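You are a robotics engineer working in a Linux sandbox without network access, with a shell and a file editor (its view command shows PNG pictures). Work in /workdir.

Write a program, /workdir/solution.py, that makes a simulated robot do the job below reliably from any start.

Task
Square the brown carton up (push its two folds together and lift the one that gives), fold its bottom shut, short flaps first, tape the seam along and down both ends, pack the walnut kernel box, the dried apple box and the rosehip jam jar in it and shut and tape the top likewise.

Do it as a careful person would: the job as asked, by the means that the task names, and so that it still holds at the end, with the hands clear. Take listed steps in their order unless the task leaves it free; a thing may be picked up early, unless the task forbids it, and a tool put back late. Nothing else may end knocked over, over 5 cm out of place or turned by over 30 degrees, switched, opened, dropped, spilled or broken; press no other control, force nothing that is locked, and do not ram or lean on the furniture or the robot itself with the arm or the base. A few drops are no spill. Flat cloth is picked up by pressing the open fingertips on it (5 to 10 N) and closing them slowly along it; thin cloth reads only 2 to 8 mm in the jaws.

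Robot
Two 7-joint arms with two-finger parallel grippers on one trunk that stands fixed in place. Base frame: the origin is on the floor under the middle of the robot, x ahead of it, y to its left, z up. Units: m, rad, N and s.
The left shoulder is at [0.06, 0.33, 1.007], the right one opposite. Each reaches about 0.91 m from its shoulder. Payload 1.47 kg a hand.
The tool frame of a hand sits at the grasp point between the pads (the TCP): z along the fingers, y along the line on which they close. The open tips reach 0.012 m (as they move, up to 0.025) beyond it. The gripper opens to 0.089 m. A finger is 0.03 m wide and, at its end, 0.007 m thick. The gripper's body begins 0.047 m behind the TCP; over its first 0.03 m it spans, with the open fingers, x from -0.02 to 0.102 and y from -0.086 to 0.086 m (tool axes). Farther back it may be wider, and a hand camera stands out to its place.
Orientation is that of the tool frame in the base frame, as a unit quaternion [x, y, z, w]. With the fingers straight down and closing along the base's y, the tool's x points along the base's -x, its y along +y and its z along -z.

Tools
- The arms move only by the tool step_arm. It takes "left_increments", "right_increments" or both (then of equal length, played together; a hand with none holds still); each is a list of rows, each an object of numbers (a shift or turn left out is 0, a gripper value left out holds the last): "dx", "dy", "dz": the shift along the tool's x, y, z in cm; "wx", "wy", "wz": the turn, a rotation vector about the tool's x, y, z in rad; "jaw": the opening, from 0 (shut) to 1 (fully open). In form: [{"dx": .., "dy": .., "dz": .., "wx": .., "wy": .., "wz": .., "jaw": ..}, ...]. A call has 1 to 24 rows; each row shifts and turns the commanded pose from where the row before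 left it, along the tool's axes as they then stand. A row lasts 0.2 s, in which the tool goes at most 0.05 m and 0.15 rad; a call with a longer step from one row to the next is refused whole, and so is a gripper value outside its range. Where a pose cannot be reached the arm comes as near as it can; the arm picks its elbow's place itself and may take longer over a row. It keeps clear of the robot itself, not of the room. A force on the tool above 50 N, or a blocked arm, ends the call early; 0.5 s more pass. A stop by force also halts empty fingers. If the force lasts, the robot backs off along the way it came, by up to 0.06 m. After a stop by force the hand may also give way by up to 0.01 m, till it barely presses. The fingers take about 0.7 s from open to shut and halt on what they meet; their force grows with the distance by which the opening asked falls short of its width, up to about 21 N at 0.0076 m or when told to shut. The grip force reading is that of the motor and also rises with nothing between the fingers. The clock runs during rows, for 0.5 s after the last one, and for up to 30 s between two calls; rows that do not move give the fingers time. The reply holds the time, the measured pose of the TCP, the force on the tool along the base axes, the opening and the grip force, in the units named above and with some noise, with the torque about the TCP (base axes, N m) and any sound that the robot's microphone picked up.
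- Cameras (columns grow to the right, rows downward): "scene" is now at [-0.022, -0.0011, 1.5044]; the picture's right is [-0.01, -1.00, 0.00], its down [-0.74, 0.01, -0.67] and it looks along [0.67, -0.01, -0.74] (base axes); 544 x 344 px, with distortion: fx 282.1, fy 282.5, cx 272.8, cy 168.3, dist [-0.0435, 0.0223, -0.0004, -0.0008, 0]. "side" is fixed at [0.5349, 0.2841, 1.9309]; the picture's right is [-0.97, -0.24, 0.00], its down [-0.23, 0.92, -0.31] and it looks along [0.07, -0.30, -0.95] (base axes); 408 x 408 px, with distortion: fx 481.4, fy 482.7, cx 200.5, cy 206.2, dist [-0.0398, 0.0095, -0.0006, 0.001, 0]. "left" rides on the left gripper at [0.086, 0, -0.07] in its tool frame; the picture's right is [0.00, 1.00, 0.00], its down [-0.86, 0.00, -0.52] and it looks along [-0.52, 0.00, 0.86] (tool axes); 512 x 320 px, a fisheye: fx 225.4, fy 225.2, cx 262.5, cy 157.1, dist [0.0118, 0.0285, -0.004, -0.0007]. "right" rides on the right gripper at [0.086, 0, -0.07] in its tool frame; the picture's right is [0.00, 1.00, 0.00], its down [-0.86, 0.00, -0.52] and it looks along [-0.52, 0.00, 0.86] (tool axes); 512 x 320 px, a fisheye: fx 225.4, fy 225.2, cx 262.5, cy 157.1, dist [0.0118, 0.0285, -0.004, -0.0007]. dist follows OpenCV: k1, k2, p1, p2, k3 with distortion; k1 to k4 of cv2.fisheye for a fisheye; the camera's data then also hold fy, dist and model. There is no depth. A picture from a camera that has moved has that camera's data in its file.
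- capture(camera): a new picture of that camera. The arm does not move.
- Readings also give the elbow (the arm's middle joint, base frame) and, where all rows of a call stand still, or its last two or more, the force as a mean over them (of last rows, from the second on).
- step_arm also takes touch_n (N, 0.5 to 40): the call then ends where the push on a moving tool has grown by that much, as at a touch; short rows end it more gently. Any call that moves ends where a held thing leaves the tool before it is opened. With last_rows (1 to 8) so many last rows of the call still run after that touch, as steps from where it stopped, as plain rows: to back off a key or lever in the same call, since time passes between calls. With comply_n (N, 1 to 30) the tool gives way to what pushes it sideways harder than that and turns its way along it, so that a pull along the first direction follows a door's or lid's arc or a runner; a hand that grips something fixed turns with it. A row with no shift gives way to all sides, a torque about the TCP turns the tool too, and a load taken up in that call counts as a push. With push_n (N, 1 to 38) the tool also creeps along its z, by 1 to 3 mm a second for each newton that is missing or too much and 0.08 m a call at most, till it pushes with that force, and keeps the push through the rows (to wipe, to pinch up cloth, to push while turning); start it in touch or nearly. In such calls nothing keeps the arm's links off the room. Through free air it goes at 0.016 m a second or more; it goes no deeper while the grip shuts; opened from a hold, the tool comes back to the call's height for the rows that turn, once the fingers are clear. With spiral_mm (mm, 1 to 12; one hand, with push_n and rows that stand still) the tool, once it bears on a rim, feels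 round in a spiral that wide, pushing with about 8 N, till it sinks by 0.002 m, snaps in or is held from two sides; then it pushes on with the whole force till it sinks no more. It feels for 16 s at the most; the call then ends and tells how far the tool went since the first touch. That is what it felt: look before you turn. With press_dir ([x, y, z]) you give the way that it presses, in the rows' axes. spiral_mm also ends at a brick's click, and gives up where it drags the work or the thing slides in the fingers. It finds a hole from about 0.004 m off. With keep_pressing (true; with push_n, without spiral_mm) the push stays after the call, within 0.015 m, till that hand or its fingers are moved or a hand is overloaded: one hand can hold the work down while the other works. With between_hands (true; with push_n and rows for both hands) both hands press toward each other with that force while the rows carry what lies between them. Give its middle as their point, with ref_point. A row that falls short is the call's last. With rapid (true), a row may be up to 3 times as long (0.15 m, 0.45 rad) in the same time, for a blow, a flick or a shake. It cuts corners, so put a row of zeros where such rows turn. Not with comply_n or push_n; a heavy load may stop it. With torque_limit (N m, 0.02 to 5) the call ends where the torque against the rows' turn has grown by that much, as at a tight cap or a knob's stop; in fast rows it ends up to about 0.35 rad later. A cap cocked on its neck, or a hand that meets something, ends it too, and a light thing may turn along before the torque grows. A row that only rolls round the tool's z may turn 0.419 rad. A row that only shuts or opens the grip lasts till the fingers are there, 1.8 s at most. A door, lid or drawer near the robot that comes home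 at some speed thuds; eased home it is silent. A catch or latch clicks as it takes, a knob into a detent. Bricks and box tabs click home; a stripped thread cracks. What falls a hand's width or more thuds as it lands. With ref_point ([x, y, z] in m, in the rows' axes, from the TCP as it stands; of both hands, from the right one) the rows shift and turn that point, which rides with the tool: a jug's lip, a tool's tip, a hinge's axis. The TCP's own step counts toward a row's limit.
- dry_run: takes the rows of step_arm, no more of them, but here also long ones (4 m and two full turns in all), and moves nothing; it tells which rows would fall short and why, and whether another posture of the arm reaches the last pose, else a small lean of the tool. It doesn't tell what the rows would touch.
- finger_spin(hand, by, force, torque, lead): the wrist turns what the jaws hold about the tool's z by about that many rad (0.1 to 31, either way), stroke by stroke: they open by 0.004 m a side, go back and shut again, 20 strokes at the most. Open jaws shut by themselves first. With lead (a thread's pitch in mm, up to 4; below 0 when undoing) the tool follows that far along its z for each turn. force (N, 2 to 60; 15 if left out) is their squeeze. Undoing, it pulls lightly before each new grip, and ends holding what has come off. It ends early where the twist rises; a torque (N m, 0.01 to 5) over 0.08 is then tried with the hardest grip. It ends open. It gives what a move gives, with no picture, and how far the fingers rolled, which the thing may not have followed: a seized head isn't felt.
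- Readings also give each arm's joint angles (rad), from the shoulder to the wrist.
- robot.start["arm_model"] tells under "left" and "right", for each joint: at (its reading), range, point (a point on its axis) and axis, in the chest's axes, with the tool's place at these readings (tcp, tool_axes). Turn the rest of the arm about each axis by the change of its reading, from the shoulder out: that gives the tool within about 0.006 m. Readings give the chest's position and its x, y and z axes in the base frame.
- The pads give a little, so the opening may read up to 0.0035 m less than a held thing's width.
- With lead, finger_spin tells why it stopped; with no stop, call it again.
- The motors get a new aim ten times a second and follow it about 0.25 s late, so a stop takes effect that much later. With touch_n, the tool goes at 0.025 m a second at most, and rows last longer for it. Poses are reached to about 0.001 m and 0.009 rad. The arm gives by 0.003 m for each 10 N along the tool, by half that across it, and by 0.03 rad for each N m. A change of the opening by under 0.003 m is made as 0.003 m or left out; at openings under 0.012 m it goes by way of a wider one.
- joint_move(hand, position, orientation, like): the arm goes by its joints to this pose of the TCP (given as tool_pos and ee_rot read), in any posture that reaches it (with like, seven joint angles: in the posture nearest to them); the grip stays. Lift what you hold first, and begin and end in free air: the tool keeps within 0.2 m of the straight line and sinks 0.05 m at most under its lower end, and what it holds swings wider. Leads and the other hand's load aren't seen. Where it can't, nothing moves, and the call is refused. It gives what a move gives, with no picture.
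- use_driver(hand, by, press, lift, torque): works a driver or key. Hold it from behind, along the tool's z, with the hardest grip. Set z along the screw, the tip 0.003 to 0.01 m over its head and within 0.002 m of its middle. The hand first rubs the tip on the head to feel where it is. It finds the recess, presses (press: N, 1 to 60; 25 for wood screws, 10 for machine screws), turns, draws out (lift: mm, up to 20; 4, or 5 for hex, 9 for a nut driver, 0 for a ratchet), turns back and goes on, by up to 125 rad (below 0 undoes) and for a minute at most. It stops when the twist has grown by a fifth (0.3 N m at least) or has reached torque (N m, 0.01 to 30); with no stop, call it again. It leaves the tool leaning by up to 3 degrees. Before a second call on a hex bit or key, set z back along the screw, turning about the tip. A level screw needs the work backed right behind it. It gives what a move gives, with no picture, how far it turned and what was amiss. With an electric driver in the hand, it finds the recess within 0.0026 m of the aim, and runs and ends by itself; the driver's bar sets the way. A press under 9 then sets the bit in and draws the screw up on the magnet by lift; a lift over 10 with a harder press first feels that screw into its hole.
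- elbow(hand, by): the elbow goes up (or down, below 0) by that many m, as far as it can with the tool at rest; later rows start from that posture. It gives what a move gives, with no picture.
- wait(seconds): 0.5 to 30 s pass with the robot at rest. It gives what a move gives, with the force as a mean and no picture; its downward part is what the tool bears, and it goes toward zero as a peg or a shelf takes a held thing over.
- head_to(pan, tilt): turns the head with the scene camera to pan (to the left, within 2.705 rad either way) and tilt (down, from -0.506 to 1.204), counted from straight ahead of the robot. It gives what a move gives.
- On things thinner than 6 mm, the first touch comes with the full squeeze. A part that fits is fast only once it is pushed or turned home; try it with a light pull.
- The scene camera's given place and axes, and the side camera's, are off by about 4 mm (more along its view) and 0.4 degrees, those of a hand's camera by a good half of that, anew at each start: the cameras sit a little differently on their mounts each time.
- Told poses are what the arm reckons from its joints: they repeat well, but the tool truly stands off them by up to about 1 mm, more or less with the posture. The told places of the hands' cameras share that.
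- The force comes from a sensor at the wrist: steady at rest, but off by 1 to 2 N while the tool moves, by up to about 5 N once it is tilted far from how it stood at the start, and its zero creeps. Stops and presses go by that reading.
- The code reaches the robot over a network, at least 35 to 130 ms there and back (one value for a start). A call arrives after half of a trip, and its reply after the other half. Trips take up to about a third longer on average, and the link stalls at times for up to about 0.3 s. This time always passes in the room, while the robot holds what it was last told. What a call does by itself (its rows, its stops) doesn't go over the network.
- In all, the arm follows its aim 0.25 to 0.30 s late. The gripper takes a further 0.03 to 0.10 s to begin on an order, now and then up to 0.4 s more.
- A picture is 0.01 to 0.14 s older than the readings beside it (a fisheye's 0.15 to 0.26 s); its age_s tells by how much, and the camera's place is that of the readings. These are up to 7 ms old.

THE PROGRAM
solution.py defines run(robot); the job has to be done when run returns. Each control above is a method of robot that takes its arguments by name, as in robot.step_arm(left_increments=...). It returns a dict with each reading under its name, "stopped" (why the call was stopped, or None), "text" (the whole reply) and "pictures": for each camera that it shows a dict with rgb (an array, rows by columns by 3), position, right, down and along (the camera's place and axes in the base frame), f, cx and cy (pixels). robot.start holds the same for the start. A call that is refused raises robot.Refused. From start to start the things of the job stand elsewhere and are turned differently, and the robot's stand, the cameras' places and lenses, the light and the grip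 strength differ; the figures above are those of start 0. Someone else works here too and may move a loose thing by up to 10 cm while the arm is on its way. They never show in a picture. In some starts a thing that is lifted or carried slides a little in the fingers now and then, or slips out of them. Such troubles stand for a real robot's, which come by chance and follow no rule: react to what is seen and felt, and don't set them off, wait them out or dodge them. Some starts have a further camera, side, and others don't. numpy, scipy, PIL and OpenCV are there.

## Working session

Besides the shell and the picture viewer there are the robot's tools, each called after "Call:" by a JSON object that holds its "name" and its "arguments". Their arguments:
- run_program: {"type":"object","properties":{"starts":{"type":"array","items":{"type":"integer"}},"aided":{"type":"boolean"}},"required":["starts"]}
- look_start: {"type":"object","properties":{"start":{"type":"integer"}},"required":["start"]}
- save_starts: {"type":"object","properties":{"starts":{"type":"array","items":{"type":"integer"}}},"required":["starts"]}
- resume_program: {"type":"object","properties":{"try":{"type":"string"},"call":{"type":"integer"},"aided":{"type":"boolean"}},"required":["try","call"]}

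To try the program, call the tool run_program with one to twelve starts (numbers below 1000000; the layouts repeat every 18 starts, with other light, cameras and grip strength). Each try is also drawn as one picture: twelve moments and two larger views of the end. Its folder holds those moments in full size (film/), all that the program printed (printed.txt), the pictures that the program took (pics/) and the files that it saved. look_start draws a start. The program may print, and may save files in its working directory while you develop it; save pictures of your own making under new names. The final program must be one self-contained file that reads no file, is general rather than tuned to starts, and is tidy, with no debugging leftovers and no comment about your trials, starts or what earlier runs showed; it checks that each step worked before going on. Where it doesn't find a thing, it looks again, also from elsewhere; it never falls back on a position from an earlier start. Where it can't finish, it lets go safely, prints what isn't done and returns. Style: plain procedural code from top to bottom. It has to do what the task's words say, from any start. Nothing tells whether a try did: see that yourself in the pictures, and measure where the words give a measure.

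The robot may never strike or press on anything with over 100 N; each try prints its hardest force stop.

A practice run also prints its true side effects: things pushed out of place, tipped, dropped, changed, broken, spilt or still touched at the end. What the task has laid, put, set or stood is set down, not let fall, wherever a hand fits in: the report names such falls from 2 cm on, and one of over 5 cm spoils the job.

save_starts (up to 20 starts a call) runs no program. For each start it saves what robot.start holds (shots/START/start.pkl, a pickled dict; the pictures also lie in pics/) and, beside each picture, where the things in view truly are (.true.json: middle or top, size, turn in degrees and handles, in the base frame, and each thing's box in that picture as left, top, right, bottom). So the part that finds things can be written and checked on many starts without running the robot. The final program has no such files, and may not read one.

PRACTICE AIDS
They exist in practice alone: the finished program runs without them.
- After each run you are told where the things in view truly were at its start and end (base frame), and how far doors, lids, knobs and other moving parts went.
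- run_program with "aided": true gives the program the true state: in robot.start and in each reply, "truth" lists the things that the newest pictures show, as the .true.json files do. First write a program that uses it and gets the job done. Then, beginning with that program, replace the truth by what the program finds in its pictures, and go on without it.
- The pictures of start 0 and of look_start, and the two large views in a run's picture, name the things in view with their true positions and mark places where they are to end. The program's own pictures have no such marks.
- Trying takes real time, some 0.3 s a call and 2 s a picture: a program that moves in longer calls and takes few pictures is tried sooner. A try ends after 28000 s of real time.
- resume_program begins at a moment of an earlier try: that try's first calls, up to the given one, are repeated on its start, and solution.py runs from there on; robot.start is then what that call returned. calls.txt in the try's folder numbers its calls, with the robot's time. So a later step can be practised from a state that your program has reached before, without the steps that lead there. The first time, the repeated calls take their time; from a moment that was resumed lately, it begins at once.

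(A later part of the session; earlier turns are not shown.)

```bash
cd /workdir && sed -n 1,470p src/c_job.py
```

```text
# ---------------------------------------------------------------- squaring the carton

def fold_arc(angle):
    """The way from the lower crease of the right wall to its upper one."""
    return WALL_SPAN * (Z * sin(angle) - Y * cos(angle))


def leaning(fold, angle):
    """The pose in which the right fingertips hold the right wall at an angle to the table."""
    lean, over = np.interp(angle, [30, 100], [0, 22]), np.interp(angle, [80, 110], [0, 1])
    point = fold - LENGTH * Y - 0.008 * X + (0.007 * over - 0.004) * Z + fold_arc(angle) * (1 - 0.09 * over)
    return placed(point - 0.003 * (Y * sin(angle) + Z * cos(angle)),
                  tool(-Z * cos(lean) + Y * sin(lean) + 0.15 * X, X), vec(0, -0.006, 0.025))


def draw_aside(ey):
    """From its left fold, draws the flat carton a little away from the goods under the left fingertips."""
    go('left', [shifted(aim['left'], 0.015 * Z), shifted(aim['left'], 0.015 * Z - 0.05 * ey)], step=0.02)
    feel('left', -0.025 * Z, 3)
    go('left', [shifted(aim['left'], -0.003 * Z), shifted(aim['left'], -0.003 * Z - 0.025 * ey)], step=0.005, rest=2)
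    note('drawn', force_on('left'))
    shift('left', 0.02 * Z)


def push_folds(place, heading):
    """Pushes the two folds together and lifts the right one.

    On the way the carton is turned square to the table and slid clear of the goods.
    """
    ex, ey = axes(heading)
    fold = place + (LENGTH / 2 - 0.001) * ey
    middle = fold - (LENGTH + WALL_SPAN) / 2 * ey
    end = middle + (LENGTH + WALL_SPAN) / 2 * Y
    room = min([seen[name][0][1] - 0.045 - end[1] for name in GOODS if abs(seen[name][0][0] - end[0]) < 0.17], default=1)
    slide = vec(0.65 - end[0], -np.clip(0.125 - room, 0, 0.07), 0)

    def carried(pose, part=1):
        swing = turn(Z, -heading * part)
        return middle + swing @ (pose[0] - middle) + slide * part, swing @ pose[1]

    left_spot, right_spot = vec(-0.008, 0.006, 0.025), vec(-0.008, -0.006, 0.025)
    left = placed(fold - 0.015 * ex + 0.005 * ey, tool(-Z - 0.16 * ey + 0.27 * ex, ex), left_spot)
    right = placed(fold - 0.015 * ex - (LENGTH + WALL_SPAN + 0.012) * ey,
                   tool(-Z - 0.09 * ey + 0.18 * ex, ex), right_spot)
    leant = tool(-Z - 0.7 * Y + 0.2 * X, X)
    enter('left', [shifted(left, 0.2 * Z - 0.04 * ex), left, carried(left), (carried(left)[0], leant)])
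    enter('right', [shifted(right, 0.2 * Z - 0.04 * ex), right, leaning(end + slide, 85), leaning(end + slide, 135)])
    move([shifted(left, 0.1 * Z), shifted(left, 0.02 * Z)], [shifted(right, 0.1 * Z), shifted(right, 0.02 * Z)],
         left_jaw=0, right_jaw=0, rest=1)
    correction = confirm(CARTON, lying_shape(2), *HANDS)[0] - place
    move(shifted(aim['left'], correction), shifted(aim['right'], correction))
    for _ in range(2):
        if feel('left', (TABLE - 0.005 - tip_of('left')[2]) * Z) and tip_of('left')[2] < TABLE + 0.0055:
            break
    else:
        if room < 0.06:
            draw_aside(ey)
        raise GiveUp('the left fingertips did not get down beside the fold')
    quiet('left tip', tip_of('left'))
    if feel('right', -0.0135 * Z) or not feel('right', 0.04 * ey, 4):
        raise GiveUp('the right fingertips did not find the fold')
    left, right = aim['left'], aim['right']

    def squeezed(angle, squeeze):
        part = np.clip((angle - 14) / 38, 0, 1)
        lift = turn(Z, heading) @ (fold_arc(angle) - fold_arc(2))
        return carried(shifted(left, -squeeze / 2 * ey), part), carried(shifted(right, lift + squeeze / 2 * ey), part)

    stages = [squeezed(*stage) for stage in ((3, 0.012), (5, 0.024), (8, 0.032), (14, 0.03), (22, 0.018),
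                                             (32, 0.01), (42, 0.007), (52, 0.005))]
    move([stage[0] for stage in stages], [stage[1] for stage in stages], step=0.006, rest=3)
    if not 2 < (force_on('left') - force_on('right'))[1] / 2 < 14:
        raise GiveUp('the fold did not give')
    go('left', placed(aim['left'][0] + aim['left'][1] @ left_spot + 0.004 * Z, leant, left_spot))
    go('right', [squeezed(angle, 0.004)[1] for angle in (62, 72, 80, 85)], step=0.01, rest=1)
    go('right', [squeezed(angle, 0.004)[1] for angle in (70, 55)], step=0.015)
    go('right', [shifted(aim['right'], fold_arc(angle) - fold_arc(55) - 0.002 * Y) for angle in (40, 25)], step=0.015)
    position, rotation = pose_of('left')
    move(shifted(aim['left'], 0.02 * Y + 0.1 * Z), shifted(aim['right'], -0.015 * Y))
    rise('left')
    seen[CARTON] = vec(end[0] + slide[0] + correction[0], (position + rotation @ left_spot)[1] - LENGTH / 2, TABLE), 0


def overbend_walls(place, angle):
    """Pins the lowest flap and leans the walls from their angle far past square, so that they spring back to it."""
    fold = place + LENGTH / 2 * Y
    pin = placed(fold - 0.125 * Y - (HEIGHT / 2 + FLAP - 0.015) * X + 0.009 * Z,
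                 tool(pointing(-15, 28), Z), vec(-0.015, 0, 0.025))
    before = shifted(pin, -0.04 * X)
    way = [shifted(before, 0.2 * Z + 0.06 * Y), shifted(before, 0.05 * Z), before]
    enter('left', way + [pin])
    go('left', way, jaw=0.012)
    go('left', pin, step=0.02)
    if not feel('left', -0.02 * Z, 3):
        raise GiveUp('the lowest flap was not found')
    pinning = shifted(aim['left'], -0.009 * Z - 0.004 * X)
    go('right', shifted(leaning(fold, angle - 3), -0.014 * Y))
    go('left', pinning, step=0.01, rest=3)
    zero = force_on('right')
    if not feel('right', 0.035 * Y, 3):
        raise GiveUp('the upper fold was not found')
    found = aim['right'][0] - leaning(fold, angle)[0] + 0.003 * Y
    go('right', [shifted(leaning(fold, angle), found * max(0, 1.3 - angle / 80))
                 for angle in range(angle + 4, 131, 10)], step=0.015, rest=3)
    for angle in range(133, 146, 3):
        go('right', leaning(fold, angle), rest=3)
        if np.linalg.norm(force_on('right') - zero) > 10:
            break
    go('right', [leaning(fold, angle) for angle in range(130, 59, -10)], step=0.02)
    shift('right', -0.03 * Y + 0.06 * Z)
    go('left', [shifted(pin, 0.004 * Z), before], step=0.02)
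    go('left', [shifted(before, -0.03 * X), shifted(before, -0.03 * X + 0.25 * Z + 0.06 * Y)])
    park('right')


def square_up():
    """Makes the flat carton a square tube, and checks that it stays one."""
    push_folds(*find(CARTON, lying_shape(2), 'right'))
    overbend_walls(seen[CARTON][0], 26)
    pictures = look('left')
    if not sight(CARTON, lying_shape(85), pictures):
        raise GiveUp('the carton did not stay square')


def stand_carton():
    """Takes the lying tube by its uppermost flap and stands it, bottom up, at the work spot."""
    place, heading = seen[CARTON]
    spot, spot_heading = SPOT, SPOT_HEADING
    ex, ey = axes(heading)
    middle = place + 0.0745 * Z - 0.006 * ey
    reach, along = HEIGHT / 2 + FLAP - 0.008, 0.04
    edge = middle + WIDTH / 2 * Z - reach * ex + along * ey
    end = spot + WIDTH / 2 * axes(spot_heading)[0] + along * axes(spot_heading)[1]
    paths = []
    for slant in (-15, -30, -42):
        pinch = edge, tool(pointing(heading + slant), -ey)
        path = [shifted(backed(pinch, 0.07), 0.17 * Z), backed(pinch, 0.07), pinch]
        for part in np.linspace(0, 1, 7):
            position = edge + (end - edge) * part ** 2
            position[2] = TABLE + 0.025 + (reach + HEIGHT / 2 + FLAP) * sin(90 * part) + WIDTH * cos(90 * part)
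            path.append((position, turn(Z, (spot_heading - heading) * part ** 2) @ turn(ey, 90 * part) @ pinch[1]))
        paths.append(path)
    path = paths[enter('left', *paths)]
    go('left', path[1], jaw=0.04)
    confirm(CARTON, lying_shape(85), 'left')
    go('left', path[2], step=0.02)
    take('left', CARTON, 0.002, 0.007)
    go('left', path[3:], step=0.02, swing=0.09)
    shift('left', -0.012 * Z, rest=2)
    feel('left', -0.025 * Z, 1.5)
    grip('left', 0.035)
    go('left', backed(aim['left'], 0.07))
    rise('left')
    seen[CARTON] = SPOT, SPOT_HEADING
    if not sight(CARTON, standing_shape(BOTTOM_UP), look('left')):
        raise GiveUp('the carton does not stand')


# ---------------------------------------------------------------- folding the flaps

def flap_point(hinge, inward, angle, radius):
    """A point on a flap's outer face and that face's normal. The angle counts inward from upright."""
    normal = Z * sin(angle) - inward * cos(angle)
    return hinge + radius * (inward * sin(angle) + Z * cos(angle)) + 0.0015 * normal, normal


def pushing(top, heading, side, angle):
    """The pose in which a hand holds its short flap at an angle; side is 1 for the left, -1 for the right."""
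    ex, ey = axes(heading)
    rotation = tool(pointing(heading - 90, np.interp(angle, [30, 100, 114], [3, 19, 31])), Z) if side > 0 \
        else tool(-Z + np.interp(angle, [-22, 0], [0, 0.12]) * ey + np.interp(angle, [20, 70], [0.35, 0.12]) * ex, ex)
    return tip_on(*flap_point(top + side * LENGTH / 2 * ey - 0.004 * Z, -side * ey, angle, 0.056), rotation)


def twisting(top, heading, angle, along=0.083):
    """The pose in which the left hand has the end of the near long flap between its fingers."""
    ex, ey = axes(heading)
    outward = ex * sin(angle) + Z * cos(angle)
    return top - WIDTH / 2 * ex + 0.056 * outward + along * ey, tool(-ey, outward)


def drawing(top, heading, angle):
    """The pose in which the right fingertips hold the far long flap at an angle."""
    ex, ey = axes(heading)
    lean = np.interp(angle, [0, 80], [16, 0])
    point, normal = flap_point(top + WIDTH / 2 * ex, -ex, angle, np.interp(angle, [40, 90], [0.058, 0.052]))
    return tip_on(point, normal, tool(-Z * cos(lean) + ex * sin(lean) + 0.1 * ey, ex))


def closing(top, heading, angle):
    """The pose in which the nearer of the parted left fingertips holds the near long flap at an angle."""
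    ex, ey = axes(heading)
    point, _ = flap_point(top - WIDTH / 2 * ex + 0.065 * ey, ex, angle, 0.057)
    return placed(point + 0.0145 * ex, tool(pointing(heading - 90, 15 * sin(angle)), Z), vec(-0.015, 0, 0.0245))


def steadying(top, heading):
    """The pose in which the left fingertips hold the shut carton beside the seam."""
    ex, ey = axes(heading)
    return placed(top + 0.054 * ex + 0.02 * ey + 0.002 * Z, tool(pointing(heading - 130, 18), Z), vec(-0.015, 0, 0.025))


def reach_flaps(top, heading):
    """Brings both hands over the carton, in postures for all that follows until the tape is on."""
    ex, ey = axes(heading)
    enter('left', [shifted(pushing(top, heading, 1, -22), 0.12 * Z + 0.03 * ey), pushing(top, heading, 1, 114),
                   twisting(top, heading, 0, 0.138), twisting(top, heading, 62), closing(top, heading, 90),
                   steadying(top, heading)])
    enter('right', [shifted(pushing(top, heading, -1, -22), 0.09 * Z - 0.03 * ex), pushing(top, heading, -1, 0),
                    pushing(top, heading, -1, 114), drawing(top, heading, -25), drawing(top, heading, 90)])


def fold_short_flaps(top, heading):
    """Pushes both short flaps in at once, a little past level."""
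    def both(*angles):
        return [[pushing(top, heading, side, angle) for angle in angles] for side in (1, -1)]

    move(*[[shifted(path[0], 0.05 * Z)] + path for path in both(-22)], left_jaw=0, right_jaw=0)
    move(*both(-15, 0, 15, 30, 45, 60, 75, 90, 100, 114), step=0.015, rest=4)
    pushes = [force_on(hand) for hand in HANDS]
    move(*both(100, 85, 65, 50), step=0.02)
    move(shifted(aim['left'], 0.03 * Z + 0.08 * axes(heading)[1]), shifted(aim['right'], 0.04 * Z), rest=4)
    quiet('short', [push - force_on(hand) for hand, push in zip(HANDS, pushes)])
    if any(np.linalg.norm(push - force_on(hand)) < 1 for hand, push in zip(HANDS, pushes)):
        raise GiveUp('a short flap was not felt')


def fold_long_flaps(top, heading, near_angle):
    """Draws the carton back to the work spot by the near long flap, and folds both long flaps over the short ones.

    Ends with the left fingertips holding the seam.
    """
    holding = SPOT + (top[2] - TABLE + 0.01) * Z + 0.028 * axes(SPOT_HEADING)[0], tool(-Z, axes(SPOT_HEADING)[0])
    move(twisting(top, heading, near_angle, 0.138), shifted(holding, 0.085 * Z - 0.015 * X),
         left_jaw=0.04, right_jaw=FULL_JAW, rest=2)
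    go('left', twisting(top, heading, near_angle), step=0.02)
    take('left', CARTON, 0.002, 0.007)
    seen[CARTON] = SPOT, SPOT_HEADING
    top, heading = top_of(top[2] - TABLE)
    go('left', twisting(top, heading, near_angle), step=0.005, swing=0.03, rest=1)
    go('right', [shifted(holding, 0.06 * Z), holding], step=0.015)
    go('left', [twisting(top, heading, angle) for angle in np.linspace(near_angle, 62, 9)], step=0.02, swing=0.08)
    shift('right', 0.085 * Z)
    go('right', [shifted(drawing(top, heading, -25), 0.04 * Z), drawing(top, heading, -25)], jaw=0, step=0.025)
    go('right', [drawing(top, heading, angle) for angle in range(-15, 91, 15)], step=0.015)
    shift('right', -0.002 * Z)
    go('left', [twisting(top, heading, angle) for angle in (50, 36)], step=0.01)
    grip('left', 0.022)
    go('left', closing(top, heading, 25), step=0.02)
    zero = steady_force('left')
    go('left', [closing(top, heading, angle) for angle in (30, 45, 60, 75, 90, 96)], step=0.015, rest=3)
    if not press('left', -Z, 13, zero):
        raise GiveUp('the long flaps are not held down')
    shift('right', 0.08 * Z)
    go('right', shifted(aim['right'], 0.08 * Z - 0.1 * Y - 0.05 * X))


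def top_of(height):
    return seen[CARTON][0] + height * Z, seen[CARTON][1]


def shut_flaps(height, near_angle):
    """Shuts the upper end, short flaps first, and keeps it shut with the left hand."""
    reach_flaps(*top_of(height))
    confirm(CARTON, standing_shape(height, (near_angle, 0, 0, 0)), *HANDS)
    fold_short_flaps(*top_of(height))
    if not sight(CARTON, standing_shape(height, (near_angle, 0, 56, 56)), look(*HANDS)):
        raise GiveUp('the carton with its short flaps folded was not seen')
    fold_long_flaps(*top_of(height), near_angle)
    if not sight(CARTON, standing_shape(height, (90, 90, 90, 90)), look(*HANDS), 0.03):
        raise GiveUp('the long flaps are not shut')


# ---------------------------------------------------------------- taping

def over_gun(hold):
    return [shifted(hold, 0.14 * Z - 0.02 * X), shifted(hold, 0.06 * Z), hold]


def tipped(middle, heading, pitch, slide=0):
    """The right hand's pose when it has tipped the tape gun, which lay with its middle here, up on its front end."""
    toe = np.r_[middle[:2], TABLE + np.interp(pitch, [45, 62], [0, 0.002])] + (TOE[0] - GUN_MIDDLE) * pointing(heading)
    position, rotation = placed(toe, tool(-Z, pointing(heading)) @ turn(Y, -pitch), TOE + slide * X)
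    return position, rotation @ turn(Y, np.interp(pitch, [10, 45], [LYING_TILT, GUN_TILT]))


def raising(handle, heading, slide=0):
    """The way on which the tape gun is slid to its spot, turned toward the robot and tipped up until it nearly hangs.

    Held out level, it would sag in the fingers.
    """
    middle, heading = handle + GUN_MIDDLE * pointing(heading), wrap(heading)
    turning = [(heading, 2)] + [(h, 2) for h in range(150, -31, -30)] + [(-60, 5), (-90, 10), (-115, 18)]
    stages = [stage for stage in turning if stage[0] <= heading] + [(-130, 30), (-135, 41), (-135, 52), (-135, 62)]
    return [tipped(middle, heading, pitch, slide) for pitch in (0, 2)] \
        + [tipped(GUN_SPOT, *stage, slide) for stage in stages]


def fetch_gun(handle, heading):
    """Slides the tape gun to its spot and turns it away from the robot. The fingers slant as far as the arm's reach asks."""
    outward, ahead = heading_of(handle - arms['right']['points'][1]), pointing(heading)
    for part, lean in [(part, lean) for part in (1, 0.6, 0.3, 0) for lean in (0, 20, 40)]:
        rotations = [tool(pointing(outward, 90 - lean), side * ahead) for side in (1, -1)]
        offset = (TOE[2] + 0.01 * sin(lean)) * Z - (GUN_MIDDLE + 0.03) * ahead
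        swings = [turn(Z, by) for by in np.linspace(0, -wrap(heading) * part, 6)]
        ways = [over_gun((np.r_[handle[:2], TABLE] + GUN_MIDDLE * ahead + offset, rotation))
                + [(GUN_SPOT + swing @ offset, swing @ rotation) for swing in swings]
                for rotation in rotations if rotation[2, 0] > -0.2]
        if plan('right', ways)[0] > 0.2:
            break
    way = ways[enter('right', *ways)]
    go('right', way[1], jaw=0.055)
    confirm(GUN, gun_shape(), 'right')
    go('right', way[2], step=0.015)
    take('right', GUN, 0.018, 0.036)
    go('right', way[3:], step=0.015, swing=0.1)
    grip('right', 0.055)
    heading = wrap(heading) * (1 - part)
    seen[GUN] = GUN_SPOT + TOE[2] * Z - GUN_MIDDLE * pointing(heading), heading
    withdraw('right')


def take_gun():
    """Takes the lying tape gun by its handle, and notes how it shows in the hand's camera when it sits right."""
    for _ in range(4):
        place = find(GUN, gun_shape(), 'right')
        way = raising(*place)
        way = over_gun(way[0]) + way
        if plan('right', [way])[0] > 0.2:
            break
        borrowed.setdefault('place', place)
        fetch_gun(*place)
    enter('right', way)
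    go('right', way[1], jaw=0.045)
    place = confirm(GUN, gun_shape(), 'right')
    go('right', raising(*place)[0], step=0.02)
    take('right', GUN, 0.018, 0.026)
    borrowed.setdefault('place', place)
    borrowed['seat'] = gun_in_hand()


def gun_seat(most_slide):
    """Where the roller is from the grasp point, and by what angle the fingers lean against the gun."""
    slide, tilt = gun_in_hand()
    slide, tilt = (slide - borrowed['seat'][0]) * (1, 0, 1), LYING_TILT + tilt - borrowed['seat'][1]
    if np.linalg.norm(slide) > most_slide or abs(tilt - GUN_TILT) > 9:
        raise GiveUp('the tape gun does not sit right in the hand')
    return ROLLER + slide, tilt


def lay_gun_back():
    """Brings the tape gun back to where it lay, from the hand or from where it has slipped to."""
    if not borrowed:
        return
    handle, heading = borrowed['place']
    if 'right' in laden:
        hanging = raising(handle, heading)[-1]
        over = shifted(hanging, max(0.09, aim['right'][0][2] - hanging[0][2]) * Z)
        swing_to('right', solve('right', over, TAPING_POSTURE, 60, 42)[0])
        go('right', shifted(hanging, 0.09 * Z), rest=1)
        feel('right', -0.105 * Z, 3)
        quiet('felt', aim['right'][0][2] - hanging[0][2])
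        way = raising(handle, heading, (aim['right'][0][2] - hanging[0][2] + 0.003) / sin(62))[::-1]
    else:
        take_gun()
        way = raising(*seen[GUN])[:2] + [tipped(GUN_SPOT, h, 2) for h in np.linspace(wrap(seen[GUN][1]), heading, 6)] \
            + raising(handle, heading)[1::-1]
    go('right', way, step=0.02, swing=0.1, rest=2)
    quiet('laid', force_on('right'))
    grip('right', 0.045)
    shift('right', 0.15 * Z)
    seen[GUN] = handle, heading
    confirm(GUN, gun_shape(), 'right')
    borrowed.clear()


def rolling(top, heading, roller, tilt, along, height, facing, slope, force):
    """The pose that presses the roller on the carton's outline with a force.

    The outline faces 0 on the right wall, 90 on top and 180 on the left wall. The slope is that of the handle.
    """
    ex, ey = axes(heading)
    normal = Z * sin(facing) - ey * cos(facing)
    position, rotation = placed(top + along * ey + height * Z + ROLLER_RADIUS * normal,
                                tool(ex, -ey * cos(slope) - Z * sin(slope)), roller)
    lever = unit(rotation @ roller)
    lengthwise = lever * (lever @ normal)
    return position - force * (0.0007 * lengthwise + 0.0022 * (normal - lengthwise)), rotation @ turn(Y, tilt)


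def hold_down(top, heading):
    """Presses the left fingertips on the shut carton, beside the tape gun's way."""
    aside = steadying(top, heading)
    go('left', shifted(aside, 0.012 * Z), step=0.02, jaw=0)
    zero = steady_force('left')
    go('left', shifted(aside, -0.008 * Z), step=0.005, rest=3)
    if not press('left', -Z, 15, zero):
        raise GiveUp('the carton is not held down')


def tape_seam(top, heading):
    """Rolls the tape up the right wall, along the seam and down the left wall, and cuts it. Tells the gun's way out."""
    ey = axes(heading)[1]
    end, face, tail = LENGTH / 2 + 0.002, 0.002, -0.057
    top, level, roller, tilt = top.copy(), top[2], ROLLER, GUN_TILT

    def poses(*places):
        return [rolling(top, heading, roller, tilt, *place) for place in places]

    def bear(place, step=0.006):
        """Rolls to a place and sets the push there. A push that twists the gun in the jaws is as hard as it can be."""
        normal = Z * sin(place[2]) - ey * cos(place[2])
        for _ in range(6):
            go('right', poses(place), step=step, rest=3)
            missing = place[4] - (force_on('right') - zero) @ normal
            quiet('bear', place, force_on('right') - zero, reading('right', 'width'))
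            if abs(missing) < 0.15 * place[4] or 0 < missing and reading('right', 'width') > width + 0.0015:
                return
            top[:] -= normal * np.clip(0.0012 * missing * (0.5 if place[2] == 90 else 1), -0.004, 0.004)
        raise GiveUp('the roller does not bear on the carton')

    def slid():
        """Whether the gun has slid since it was last looked at. If so, its new seat counts from now on."""
        nonlocal roller, tilt
        seat = gun_seat(0.04)
        if np.linalg.norm(seat[0] - roller) < 0.005:
            return False
        roller, tilt = seat
        return True

    entry, start = (-end - 0.07, tail + 0.02, 0, 104, 0), (-end - 0.02, tail, 0, 114, 0)
    go('right', poses(entry), step=0.03)
    swing_to('right', solve('right', poses(entry)[0], TAPING_POSTURE, 60, 42)[0])
    roller, tilt = gun_seat(0.014)
    go('right', poses(start), step=0.02, rest=3)
    zero, width = steady_force('right'), reading('right', 'width')
    heard.clear()
    for push in (5.5, 6.5):
        for height in (tail, -0.036, -0.015):
            bear((-end, height, 0, 114, push))
        if 'rip' in heard:
            break
        go('right', poses((-end - 0.02, -0.015, 0, 114, 0), start), step=0.01)
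    else:
        raise GiveUp('the tape did not take hold')
    if slid():
        bear((-end, -0.015, 0, 114, 5.5))
    go('right', poses((-end, -0.003, 10, 112, 4), (-end, face, 30, 98, 1.5), (-end, face + 0.004, 55, 85, 0),
                      (-0.098, face + 0.007, 90, 80, 0), (-0.093, face + 0.005, 90, 80, 0)), step=0.003, swing=0.06, rest=2)
    quiet('corner', force_on('right') - zero, reading('right', 'width'))
    for along, slope in ((-0.092, 80), (-0.045, 85), (-0.005, 90)):
        bear((along, face, 90, slope, 9), 0.008)
    shift('left', 0.025 * Z, step=0.02)
    go('left', shifted(steadying(top, heading), 0.015 * Z + 0.02 * ey), step=0.02, jaw=0)
    hold_down(top, heading)
    for along, slope in ((0.04, 80), (0.085, 60)):
        bear((along, face, 90, slope, 8), 0.008)
    if slid():
        top[2] = level
        bear((0.085, face, 90, 60, 8))
    go('right', poses((end, face, 90, 55, 6.5), (end + 0.004, face, 125, 48, 4), (end + 0.006, face, 160, 38, 2),
                      (end + 0.008, -0.004, 180, 32, 0), (end + 0.012, -0.012, 180, 32, 0)), step=0.005, rest=4)
    quiet('corner', force_on('right') - zero, reading('right', 'width'))
    zero = force_on('right')
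    heard.clear()
    for height in (-0.012, -0.035, tail):
        bear((end, height, 180, 32, 5.5))
    go('right', poses((end + 0.008, tail, 180, 32, 0)), step=0.006)
```

```bash
cd /workdir && sed -n 470,890p src/c_job.py; cat src/dbg.py; cat tmp/g4.py
```

```text
    go('right', poses((end + 0.008, tail, 180, 32, 0)), step=0.006)
    cutting = (0.014, 44), (0.03, 60), (0.06, 70), (0.105, 70)
    go('right', poses(*[(end + away, tail, 180, slope, 0) for away, slope in cutting]), step=0.012, rest=1)
    go('left', [shifted(aim['left'], 0.04 * Z), shifted(aim['left'], 0.13 * Z + 0.15 * Y)])
    return poses((end + 0.06, 0.03, 180, 75, 0), (end - 0.02, 0.05, 180, 75, 0))


def well_taped(height):
    """Looks whether the tape lies along the seam and down both ends."""
    top, heading = top_of(height)
    ex, ey = axes(heading)
    enter('right', [(top - 0.11 * ey + 0.09 * Z, tool(-Z + 0.2 * X, -ey))])
    go('right', aim['right'], jaw=FULL_JAW, rest=3)
    enter('left', [(top + 0.2 * ey + 0.06 * Z, tool(pointing(heading - 90, 15), Z))])
    go('left', aim['left'], jaw=FULL_JAW, rest=3)
    pictures = look(*HANDS)
    sight(CARTON, taped_shape(height), pictures, 0.03)
    top, heading = top_of(height)
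    ex, ey = axes(heading)
    spots = vec((0.01, 0), (0.045, 0), (0.08, 0), (0.102, 0.014), (0.102, 0.024), (0.102, 0.034))
    return all(taped(picture, top + spots @ vec(outward, -Z), ex) for picture, outward in zip(pictures, (ey, -ey)))


def hold_again(height):
    aside = steadying(*top_of(height))
    enter('left', [shifted(aside, 0.1 * Z + 0.08 * Y), aside])
    sight(CARTON, taped_shape(height), look('left'))
    hold_down(*top_of(height))


def run_tape(height, again):
    if 'right' in laden:
        lay_gun_back()
    take_gun()
    way = raising(*seen[GUN])
    go('right', way + [shifted(way[-1], 0.015 * Z)], step=0.02, swing=0.1)
    gun_seat(0.014)
    sight(CARTON, taped_shape(height) if again else standing_shape(height, (90, 90, 90, 90)), look('left'), 0.03)
    return tape_seam(*top_of(height))


def tape(height):
    """Tapes the seam that the left hand holds shut, and once more if the tape has a gap."""
    for again in (False, True, True):
        way_out = attempt(['right'], run_tape, height, again)
        try:
            go('right', way_out)
        except GiveUp:
            withdraw('right')
        attempt(['right'], lay_gun_back)
        if attempt(HANDS, well_taped, height):
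            return
        print('Taping again, because the tape has a gap.')
        rise('right')
        attempt(['left'], hold_again, height)
    raise GiveUp('the tape does not lie along the seam and down both ends')


# ---------------------------------------------------------------- turning the carton over

def turn_over():
    """Takes the carton between the hands by its ends and rolls it over on the right fingertips, on to the work spot."""
    place, heading = seen[CARTON]
    spot, spot_heading = SPOT, SPOT_HEADING
    depth, opening = 0.05, 0.07
    start, high, end = place + (BOTTOM_UP - depth) * Z, spot + 0.165 * Z, spot + (depth - 0.002) * Z

    def left(middle, heading, away, angle):
        ey = axes(heading)[1]
        return placed(middle + (LENGTH / 2 + away) * ey, tool(-ey, turn(ey, angle) @ Z), tip_reach(opening) * Z)

    def right(middle, heading, away, down):
        ey = axes(heading)[1]
        return placed(middle - (LENGTH / 2 + away) * ey, tool(pointing(heading, down) + 0.565 * ey, -ey), TIP - 0.015 * X)

    squeeze = -0.0005
    ways = [[left(start + 0.15 * Z, heading, 0.04, way)] + [left(start, heading, away, way) for away in (0.025, squeeze)]
            + [left(high, spot_heading, squeeze, way * part) for part in (1, 0.75, 0.5, 0.25, 0)]
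            + [left(end, spot_heading, squeeze, 0)] for way in (180, -180)]
    lefts = ways[enter('left', *ways)]
    ways = [[right(start + 0.13 * Z - 0.05 * axes(heading)[0], heading, 0.025, down), right(start, heading, 0.025, down),
             right(start, heading, squeeze, down)] + [right(high, spot_heading, squeeze, down)] * 5
            + [right(end, spot_heading, squeeze, down)] for down in (47, 33)]
    rights = ways[enter('right', *ways)]
    move(lefts[1], rights[1], left_jaw=opening, right_jaw=0, rest=3)
    confirm(CARTON, taped_shape(BOTTOM_UP), *HANDS)
    zero = force_on('right')
    move(lefts[2], rights[2], step=0.005, rest=3)
    quiet('squeeze', force_on('right') - zero)
    ey = axes(heading)[1]
    for _ in range(5):
        missing = 5 + (force_on('right') - zero) @ ey
        if missing < 1:
            break
        rights = [shifted(pose, 0.001 * missing * ey) for pose in rights]
        go('right', rights[2], step=0.003, rest=3)
        quiet('squeeze', force_on('right') - zero)
    else:
        raise GiveUp('the carton is not between the hands')
    laden.update(left=CARTON, right=CARTON)
    move(lefts[3:8], rights[3:8], step=0.015, swing=0.1)
    move(lefts[8], rights[8], step=0.012, rest=2)
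    laden.clear()
    ey = axes(spot_heading)[1]
    move(shifted(lefts[8], 0.02 * ey), shifted(rights[8], -0.03 * ey), step=0.01)
    move(shifted(lefts[8], 0.03 * ey + 0.22 * Z), shifted(rights[8], -0.03 * ey - 0.06 * axes(spot_heading)[0] + 0.2 * Z))
    seen[CARTON] = SPOT, SPOT_HEADING
    if not sight(CARTON, standing_shape(UPRIGHT), look(*HANDS)):
        raise GiveUp('the carton does not stand upright')


# ---------------------------------------------------------------- packing

def splaying(top, heading, angle):
    """The pose in which the right hand has the edge of the near long flap between its fingers."""
    ex, ey = axes(heading)
    outward = ex * sin(angle) + Z * cos(angle)
    return top - WIDTH / 2 * ex + 0.062 * outward - 0.045 * ey, tool(-outward, -ey)


def hold_open(top, heading):
    """Takes the near long flap, slides the carton toward the left arm and bends that flap outward for good.

    Meanwhile the left hand keeps the carton from tipping by the far flap.
    """
    ex, ey = axes(heading)
    pinch, slid = splaying(top, heading, 0), top + PACKING_SLIDE * ey
    bending = [shifted(splaying(slid, heading, angle), -0.002 * Z) for angle in np.linspace(0, SPLAY_MOST, 10)]
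    stays = [(slid + WIDTH / 2 * ex + 0.05 * ey + 0.064 * Z, tool(-Z - 0.2 * ey, side * ey)) for side in (1, -1)]
    stay = stays[enter('left', *[[shifted(stay, 0.12 * Z + 0.03 * ey), stay] for stay in stays])]
    enter('right', [shifted(pinch, 0.12 * Z), pinch] + bending)
    move(aim['left'], shifted(pinch, 0.045 * Z), left_jaw=0.045, right_jaw=0.04, rest=1)
    confirm(CARTON, standing_shape(UPRIGHT), *HANDS)
    go('right', pinch, step=0.015)
    take('right', CARTON, 0.002, 0.007)
    go('right', shifted(splaying(slid, heading, 0), 0.001 * Z), step=0.01)
    go('left', [shifted(stay, 0.05 * Z), stay], step=0.02)
    take('left', CARTON, 0.002, 0.007)
    go('right', bending, step=0.008, swing=0.08, rest=2)
    go('right', shifted(splaying(slid, heading, SPLAY), -0.003 * Z), step=0.008, swing=0.08, rest=2)
    grip('left', 0.03)
    shift('left', 0.12 * Z)
    seen[CARTON] = slid - UPRIGHT * Z, heading
    confirm(CARTON, standing_shape(UPRIGHT, (SPLAY, 0, 0, 0)), 'left')
    return slid, heading


def let_flap_go(top, heading):
    """Eases the flap back to where it rests, slides the carton back and lets go."""
    ey = axes(heading)[1]
    go('right', splaying(top, heading, SPLAY_REST), step=0.01, swing=0.06)
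    shift('right', -PACKING_SLIDE * ey, step=0.008, rest=2)
    seen[CARTON] = top - UPRIGHT * Z - PACKING_SLIDE * ey, heading
    grip('right', 0.03)
    go('right', backed(aim['right'], 0.06), step=0.02)
    rise('right')


def inside(along, height, opening):
    """The pose of the left hand with its fingertips at a height over the carton's bottom."""
    floor, heading = top_of(FLOOR)
    ex, ey = axes(heading)
    point = floor + along * ey - 0.004 * ex
    lean = np.clip((np.linalg.norm((point - arms['left']['points'][1])[:2]) - 0.682) / 0.31, 0, 0.5)
    return placed(point + height * Z, tool(-Z * np.sqrt(1 - lean ** 2) - ey * lean, -ex), tip_reach(opening) * Z)


def way_in(along, height, opening):
    over = shifted(inside(along, 0.23, opening), 0.04 * axes(seen[CARTON][1])[1])
    return [over, inside(along, 0.12, opening), inside(along, height, opening)]


def pinches(name, place, heading, most_lean):
    """Ways down to one of the goods for the left hand, as nearly upright as the arm allows; none if it is too far off."""
    outward = place - arms['left']['points'][1]
    headings = [heading] if GOODS[name][0] > GOODS[name][1] else heading_of(outward) + vec(0, 45, -45)
    for pitch, roll, skew in ((0, 0, 0), (0, 6, 0), (7, 6, 0), (14, 0, 0), (14, 10, 0), (14, 12, 12), (22, 12, 12)):
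        ways = []
        for heading in headings:
            off = wrap(heading_of(outward) - heading, 180)
            ahead, aside = axes(heading_of(outward) - off + np.clip(off, -skew, skew))
            fingers = (ahead * sin(pitch) - Z * cos(pitch)) * cos(roll) + aside * np.sign(off) * sin(roll)
            for side in (1, -1):
                rotation = tool(fingers, side * (ahead * cos(pitch) + Z * sin(pitch)))
                pose = placed(place + (GOODS[name][2] - PINCH) * Z, rotation, tip_reach(GOODS[name][1]) * Z)
                ways.append([shifted(pose, 0.2 * Z - 0.03 * unit(outward)), shifted(pose, 0.06 * Z), pose])
        if pitch <= most_lean and plan('left', ways)[0] > 0.2:
            quiet('pinch', name, pitch, roll, skew)
            return ways
    return []


def room_wanted(name, others):
    """The shift that would leave room for a finger between a box and the other goods."""
    place, heading = seen[name]
    ahead, aside = axes(heading)
    pictures = look('left') if others else []
    for other in others:
        sight(other, good_shape(other), pictures)
        points = seen[other][0] + good_shape(other)['lines'].mean(1) @ turn(Z, seen[other][1]).T - place
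        beside = min(points[np.abs(points @ ahead) < 0.03] @ aside, key=abs, default=1)
        gap = abs(beside) - GOODS[name][1] / 2
        quiet('gap', other, gap)
        if gap < 0.028:
            return -np.sign(beside) * (0.043 - gap) * aside
    return 0 * aside


def slanted_way(name, by, height, spot):
    """Begins the way on which the left hand brings a spot of its fingers to one of the goods and draws that along.

    The fingers slant as far as the arm's reach asks. Tells their pose at the thing.
    """
    place = seen[name][0]
    outward = heading_of(place - arms['left']['points'][1])
    for lean in (15, 30, 45):
        pose = placed(place + height * Z, tool(pointing(outward, 90 - lean), Z), spot)
        way = [shifted(pose, 0.2 * Z - 0.04 * pointing(outward)), shifted(pose, 0.06 * Z), pose, shifted(pose, by)]
        if plan('left', [way])[0] > 0.2:
            break
    enter('left', way)
    go('left', way[1], jaw=FULL_JAW)
    return shifted(pose, confirm(name, good_shape(name), 'left')[0] - place)


def drag(name, by):
    """Draws one of the goods along: the jar between the fingers, a box under the shut fingertips."""
    if name == JAR:
        if not pinch(name, slanted_way(name, by, GOODS[name][2] - 0.018, 0.012 * Z)):
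            raise GiveUp('the fingers did not get round the ' + name)
        go('left', [shifted(aim['left'], 0.005 * Z), shifted(aim['left'], by + 0.005 * Z)], step=0.01, rest=2)
        feel('left', -0.007 * Z)
        grip('left', FULL_JAW)
    else:
        touch = shifted(slanted_way(name, by, GOODS[name][2], TIP - 0.015 * X), -0.008 * unit(by))
        grip('left', 0)
        go('left', shifted(touch, 0.012 * Z), step=0.015)
        if not feel('left', -0.026 * Z, 3):
            raise GiveUp('the top of the %s was not felt' % name)
        go('left', [shifted(aim['left'], -0.003 * Z), shifted(aim['left'], by - 0.003 * Z)], step=0.006, rest=2)
    note('dragged', name, by, force_on('left'))
    seen[name] = seen[name][0] + by, seen[name][1]
    withdraw('left')


def pinch(name, pose):
    """Lowers the open fingers round one of the goods and takes it, which turns it square to them.

    False if they meet something on their way.
    """
    width = GOODS[name][1]
    if feel('left', pose[0] - aim['left'][0]) and aim['left'][0][2] > pose[0][2] + 0.005:
        note('blocked', aim['left'][0] - pose[0])
        return False
    take('left', name, width - 0.007, width + 0.005)
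    place, heading = seen[name]
    seen[name] = place, heading + wrap(heading_of(pose[1][:, 1]) + 90 - heading, 180)
    confirm(name, good_shape(name), 'left')
    return True


def lift_good(name, ways):
    """Lifts one of the goods on the easiest of these ways. False if the fingers find no room round it."""
    place, heading = seen[name]
    way = ways[enter('left', *ways)]
    go('left', way[1], jaw=GOODS[name][1] + 0.02)
    now, new_heading = confirm(name, good_shape(name), 'left')
    swing = turn(Z, new_heading - heading)
    way = [(now + swing @ (position - place), swing @ rotation) for position, rotation in way]
    go('left', way[1], step=0.015)
    taken = pinch(name, way[2])
    go('left', way[1::-1], step=0.025)
    return taken


def pick_up(name, others, free_spot):
    """Lifts one of the goods by its top. If it is too far off or too close to another, draws it clear first."""
    for _ in range(4):
        place, heading = find(name, good_shape(name), 'left')
        ways = pinches(name, place, heading, 14 if np.linalg.norm(free_spot - place) > 0.04 else 22)
        by = room_wanted(name, others) if ways else free_spot - place
        if not by.any():
            if lift_good(name, ways):
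                return
            if not others:
                break
            by = 0.045 * pointing(heading) * np.sign((arms['left']['points'][1] - place) @ pointing(heading))
        drag(name, by)
    raise GiveUp('the %s cannot be got at' % name)


def set_down(name, along):
    """Sets the held thing on the carton's bottom. Close over it, the hand may move aside against a short flap."""
    width, height = GOODS[name][1:]
    entry, zero = min(along, 0.01), force_on('left')
    go('left', way_in(entry, height + 0.012, width)[1:], step=0.015)
    go('left', inside(along, height + 0.012, width), step=0.006, rest=2)
    quiet('aside', force_on('left'))
    if np.abs(force_on('left') - zero).max() > 6 or not feel('left', -0.04 * Z, 2.5):
        raise GiveUp('the %s did not come to rest on the bottom' % name)
    quiet('rest', name, pose_of('left')[0][2] - inside(along, height - PINCH, width)[0][2], force_on('left'))
    grip('left', width + 0.009)
    floor, heading = top_of(FLOOR)
    seen[name] = floor + along * axes(heading)[1], heading
    go('left', [inside(along, height + 0.012, width)] + way_in(entry, height + 0.02, width)[::-1], step=0.02)


def along_carton(name):
    """How far to the left of the carton's middle a thing was seen last; None if that was outside it."""
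    ahead, along = np.array(axes(seen[CARTON][1])) @ (seen[name][0] - seen[CARTON][0])
    return along if abs(ahead) < WIDTH / 2 and abs(along) < LENGTH / 2 else None


def look_inside(name):
    """Looks into the carton for a thing, and tells how far to the left of the middle it stands."""
    seen[name] = np.r_[seen[name][0][:2], TABLE + FLOOR], seen[name][1]
    if np.linalg.norm(aim['left'][0] - way_in(0, 0, 0)[0][0]) > 0.05:
        enter('left', way_in(0, 0.02, 0))
    go('left', way_in(0, 0, 0)[0], jaw=GOODS[name][1] + 0.018, rest=2)
    pictures = look('left')
    sight(CARTON, standing_shape(UPRIGHT, (SPLAY, 0, 0, 0)), pictures, 0.03)
    if not sight(name, good_shape(name), pictures, 0.08, 90) or along_carton(name) is None:
        park('left')
        sight(name, good_shape(name), look('scene'), 0.3, 90)
        raise GiveUp('the %s is not seen in the carton' % name)
    return along_carton(name)


def push_to_end(name, side):
    """Slides a box along the carton's bottom to an end with the shut fingers."""
    width, height = GOODS[name][1:]
    floor, heading = top_of(FLOOR)
    ey = axes(heading)[1]
    behind = along_carton(name) - side * (width / 2 + 0.022 - 0.004 * side + 0.015 * abs(sin(seen[name][1] - heading)))
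    go('left', way_in(behind, height + 0.015, 0)[1:], jaw=0, step=0.02, rest=2)
    if feel('left', inside(behind, 0.019, 0)[0] - aim['left'][0], 3):
        raise GiveUp('the fingers did not get down beside the ' + name)
    go('left', inside(side * (0.089 - width), 0.019, 0), step=0.003, touch=6, rest=2)
    quiet('pushed', name, force_on('left'), np.array(axes(seen[CARTON][1])) @ (tip_of('left') - seen[CARTON][0]))
    seen[name] = floor + side * (0.096 - width / 2) * ey, heading
    go('left', [backed(shifted(aim['left'], -side * 0.008 * ey), 0.005)] + way_in(0, 0.07, 0)[::-1], step=0.02)


def pack(name, along, others, free_spot):
    """Puts one of the goods into the carton, the jar in the middle and a box at the end to which along points."""
    width, height = GOODS[name][1:]
    side = np.sign(along)
    if along_carton(name) is None:
        pick_up(name, others, free_spot)
        enter('left', way_in(min(along, 0.01), height - PINCH, width))
        set_down(name, along)
    for _ in range(4):
        now = look_inside(name)
        if not side or side * now > 0.058:
            return
        if side * now > 0.006:
            push_to_end(name, side)
        else:
            way = way_in(now + side * 0.002, height - PINCH - 0.003, width)
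            go('left', way[1], jaw=width + 0.014, rest=2)
            if not pinch(name, way[2]):
                raise GiveUp('the fingers did not get round the ' + name)
            set_down(name, along)
    raise GiveUp('the %s did not get to its end of the carton' % name)


def pack_goods():
    free_spot, others = seen['walnut kernel box'][0], list(GOODS)
    top, heading = attempt(HANDS, lambda: hold_open(*top_of(UPRIGHT)))
    for name, along in zip(GOODS, (-0.025, 0.028, 0)):
        others.remove(name)
        attempt(['left'], pack, name, along, others, free_spot)
    let_flap_go(top, heading)


# ---------------------------------------------------------------- the job

def clear_away():
    """Puts back what the hands hold, and takes them clear of the table."""
    for hand in HANDS[::-1]:
        with suppress(GiveUp):
            withdraw(hand)
    with suppress(GiveUp):
        attempt(['right'], lay_gun_back)
    for hand in HANDS:
        with suppress(GiveUp):
            if hand in laden:
                let_go(hand)
            rise(hand)


def run(robot):
    link.update(robot=robot, reply=robot.start)
    read_arms(robot.start)
    aim.update({hand: pose_of(hand) for hand in HANDS})
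    steps = [('finding the things', lambda: attempt(HANDS, survey)),
             ('squaring the carton', lambda: attempt(HANDS, square_up)),
             ('standing it bottom up', lambda: attempt(HANDS, stand_carton)),
             ('shutting the bottom', lambda: attempt(HANDS, shut_flaps, BOTTOM_UP, 0)),
             ('taping the bottom', lambda: tape(BOTTOM_UP)),
             ('turning the carton over', lambda: attempt(HANDS, turn_over)),
             ('packing the goods', pack_goods),
             ('shutting the top', lambda: attempt(HANDS, shut_flaps, UPRIGHT, SPLAY_REST)),
             ('taping the top', lambda: tape(UPRIGHT))]
    for done, (_, step) in enumerate(steps):
        try:
            step()
        except (GiveUp, robot.Refused) as trouble:
            print('Stopping, because %s. Not done: %s.' % (trouble, ', '.join(words for words, _ in steps[done:])))
            break
    else:
        print('The carton is packed and taped.')
    clear_away()


# ================================================================ DEBUG
import pickle
np.set_printoptions(precision=4, suppress=True, linewidth=200)
TR = {}
def quiet(*a): note(*a, file=open('trace.txt', 'a'))
def note(*a, file=None):
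    def f(x):
        if isinstance(x, (np.ndarray, list, tuple)): return '[' + ' '.join(f(y) for y in x) + ']'
        if isinstance(x, (float, np.floating)): return ('%.4f' if abs(x) < 0.1 else '%.3f' if abs(x) < 1.3 else '%.1f') % x
        return str(x)
    print('#%d' % link.get('n', 0), *[f(x) for x in a], file=file)
_call = call
def call(name, **k):
    import traceback
    r = _call(name, **k); link['n'] = link.get('n', 0) + 1
    who = '/'.join('%s:%d' % (f.name, f.lineno) for f in traceback.extract_stack()[:-1] if f.name not in ('call', 'move', 'go', 'shift', 'run', 'swing_to', 'feel', 'grip', 'rise', 'steady_force', 'press', 'enter', '<module>') and 'solution' in f.filename)[-60:]
    known = ('time_s', 'left_', 'right_', 'chest', 'head', 'picture', 'scene', 'side', 'left', 'right:', 'truth')
    odd = [l[:170] for l in r['text'].split('\n') if l and (not l.startswith(known) or 'hand' in l[:12]) and 'heard: rip' not in l and 'heard: snap' not in l and 'allow a turn' not in l and 'as was asked' not in l]
    if name == 'joint_move' and abs(k['like'][1]) > 0.1 and np.abs(np.array(r[k['hand'] + '_joint angles']) - k['like']).max() > 0.15: quiet('POSTURE %s for %s' % (r[k['hand'] + '_joint angles'], np.round(k['like'], 2)))
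    heard = [l for l in r['text'].split('\n') if 'heard' in l]
    if heard: quiet(*heard)
    if name != 'capture':
        big = max(np.linalg.norm(r[h + '_wrist_force']) for h in HANDS)
        if odd or big > 22: note('!!', who, name, *odd, 'F', np.round(r['left_wrist_force']), np.round(r['right_wrist_force']))
        with open('trace.txt', 'a') as o:
            o.write('%d t%.0f %s | %s\n' % (link['n'], r['time_s'], who, ' | '.join('%s F%s w%.4f q%s' % (np.round(r[h + '_tool_pos'], 3).tolist(), r[h + '_wrist_force'], r[h + '_width'], np.round(r[h + '_joint angles'], 1).tolist()) for h in HANDS)))
    for t in r.get('truth', []) if name == 'capture' else []: TR[t['name']] = t
    return r
C = 'brown carton'
DATA = []
def callers():
    import traceback
    return [f.name for f in traceback.extract_stack() if 'solution' in f.filename and f.name not in ('look', 'sight', 'callers', 'run', '<module>', 'attempt', 'whole_job', '<lambda>')]
_look = look
def look(*cams):
    TR.clear(); pics = _look(*cams)
    DATA.append(dict(tag='/'.join(callers()), n=link['n'], pics={c: {k: v for k, v in p.items() if k not in ('edges', 'paint', 'clear')} for c, p in zip(cams, pics)}, truth=dict(TR), seen=dict(seen), poses={h: pose_of(h) for h in HANDS}, widths={h: reading(h, 'width') for h in HANDS}))
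    return pics
def true_place(name, thing):
    T = TR
    if name in GOODS and name in T: return np.array(T[name]['centre']), T[name]['yaw'], 180 if 'box' in name else 1e-6
    if name == GUN and 'blue tape gun' in T:
        g = T['blue tape gun']; u, v = axes(g['yaw']); return np.array(g['centre']) - 0.045 * u - 0.019 * v, g['yaw'], 360
    if name == CARTON and C in T:
        if T[C]['centre'][2] < 0.75: return np.array(T[C]['centre']), T[C]['yaw'] + 90, 180
        if C + ' back wall' in T: return (np.array(T[C]['centre']) + T[C + ' back wall']['centre']) / 2, T[C]['yaw'] + 90, 180
_fit, _sight = fit, sight
def fit(*a):
    link['fit'] = _fit(*a); return link['fit']
def sight(name, thing, *a):
    before = seen[name]; ok = _sight(name, thing, *a); f = link['fit']; t = true_place(name, thing); e = np.zeros(3)
    if t: e = np.r_[1000 * np.array(axes(f[1])) @ (f[0] - t[0]), wrap(f[1] - t[1], t[2])]
    flaps = ' '.join('%s=%.0f' % (''.join(w[0] for w in n.split()[2:4]), t['now']) for n, t in sorted(TR.items()) if name == CARTON and ('flap' in n or 'left wall' in n) and abs(t['now']) > 2.5)
    moved = np.linalg.norm(f[0] - before[0])
    loud = not ok or (np.abs(e).max() > 9 or moved > 0.03) and 'survey' not in callers()
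    (note if loud else quiet)('see' if ok else 'UNSEEN', '/'.join(callers()), name, '(%.3f %.3f %.0f) q%.2f moved %.0f' % (*f[0][:2], f[1], f[2], 1000 * moved), 'err %.0f %.0f %.1f' % tuple(e) if t else '', flaps)
    return ok
def begin(robot):
    link.update(robot=robot, reply=robot.start)
    read_arms(robot.start if 'arm_model' in robot.start else pickle.load(open('/workdir/shots/0/start.pkl', 'rb')))
    aim.update({hand: pose_of(hand) for hand in HANDS})
_run = run
def guarded(f):
    def run(robot):
        begin(robot)
        try: f(robot); note('DONE')
        except GiveUp as e: note('GIVEUP', e)
        finally: pickle.dump(DATA, open('data.pkl', 'wb'))
    return run
def resume(run, n):
    """What was seen up to call n of an earlier try."""
    D = [x for x in pickle.load(open('/workdir/runs/%s/data.pkl' % run, 'rb')) if x['n'] > n]
    seen.update(D[0]['seen'])
import sys,time; sys.path.insert(0,'/workdir/tmp')
from d import *
exec(open('/workdir/src/a_core.py').read()+open('/workdir/src/b_see.py').read())
old=gun_shape()
RESTS = {'flat': (0, 0, 0.032), 'on its roll': (-90, 22, 0.05), 'on its roller': (90, 7, 0.023), 'upside down': (180, 3, 0.021)}
def new_shape(rest='flat'):
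    roll, pitch, height = RESTS[rest]
    hub = HUB * (1, -1, -1)
    handle = block(vec(-0.105, -0.011, -0.016), vec(0.021, 0.011, 0.012))
    handle.append((handle[0][0] - 0.028 * Z, *handle[0][1:]))
    core = block(hub - vec(0.037, 0.037, 0.05), hub + vec(0.037, 0.037, -0.002))
    plate = vec(0.005, -0.035, -0.03), 0.18 * X, 0.1 * Y
    thing = shape(handle + core + [plate], circle(hub, HUB_RADIUS) + circle(hub, ROLL_RADIUS) + edges_of(handle[:1] if rest=='flat' else handle),
                 [(point, 'blue') for point in ring(hub, 0.026, 8)[1:]]
                 + [(point, 'orange') for point in ring(hub, 0.046, 8)[1:]]
                 + ([(point, 'orange') for depth in (0.012, 0.038) for point in ring(hub - depth * Z, ROLL_RADIUS, 12)[1:]] if 'on' in rest else [])
                 + [(corner + part * a + b / 2, 'blue') for corner, a, b in ([handle[i] for i in (0, 1, 2, 5)] if rest!='flat' else handle[:1]) for part in np.linspace(0.08, 0.92, 12)])
    rotation, lift = turn(Y, -pitch) @ turn(X, roll), (height - TOE[2]) * Z
    panels = thing['panels'] @ rotation.T
    panels[:, 0] += lift
    return dict(thing, panels=panels, lines=thing['lines'] @ rotation.T + lift, spots=thing['spots'] @ rotation.T + lift)
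def prep(x,c):
    p=x['pics'][c]; return prepared(p, clear_view(p,x['poses'][c],x['widths'][c]) if c in HANDS else np.ones(p['rgb'].shape[:2],np.float32))
if __name__=='__main__':
  S={k:new_shape(k) for k in RESTS}
  def show(x,c,pl):
    P=[prep(x,c)]; out=[]
    for k,s in [('old',old)]+list(S.items()):
        t=time.time(); f=fit(s,P,pl,0,0.22,180); out.append('%s (%.3f %.3f %.0f) q%.2f %.0fs'%(k[-6:],*f[0][:2],wrap(f[1]),f[2],time.time()-t))
    print(c,' | '.join(out))
  D=load('098')[80]
  R=turn(Z,-122)@turn(Y,-21.9)@turn(X,-90); print('true',vec(0.768,-0.396,0.789)-R@vec(0.045,0.019,0))
  for x in D: show(x,list(x['pics'])[0],vec(0.72,-0.42,TABLE+0.032))
  for s,D in list(load('093').items())[:3]:
    for x in D:
        if x['tag'].endswith(('take_gun/find','survey')) and x['n']<200: show(x,list(x['pics'])[0],vec(0.68,-0.52,TABLE+0.032))
```

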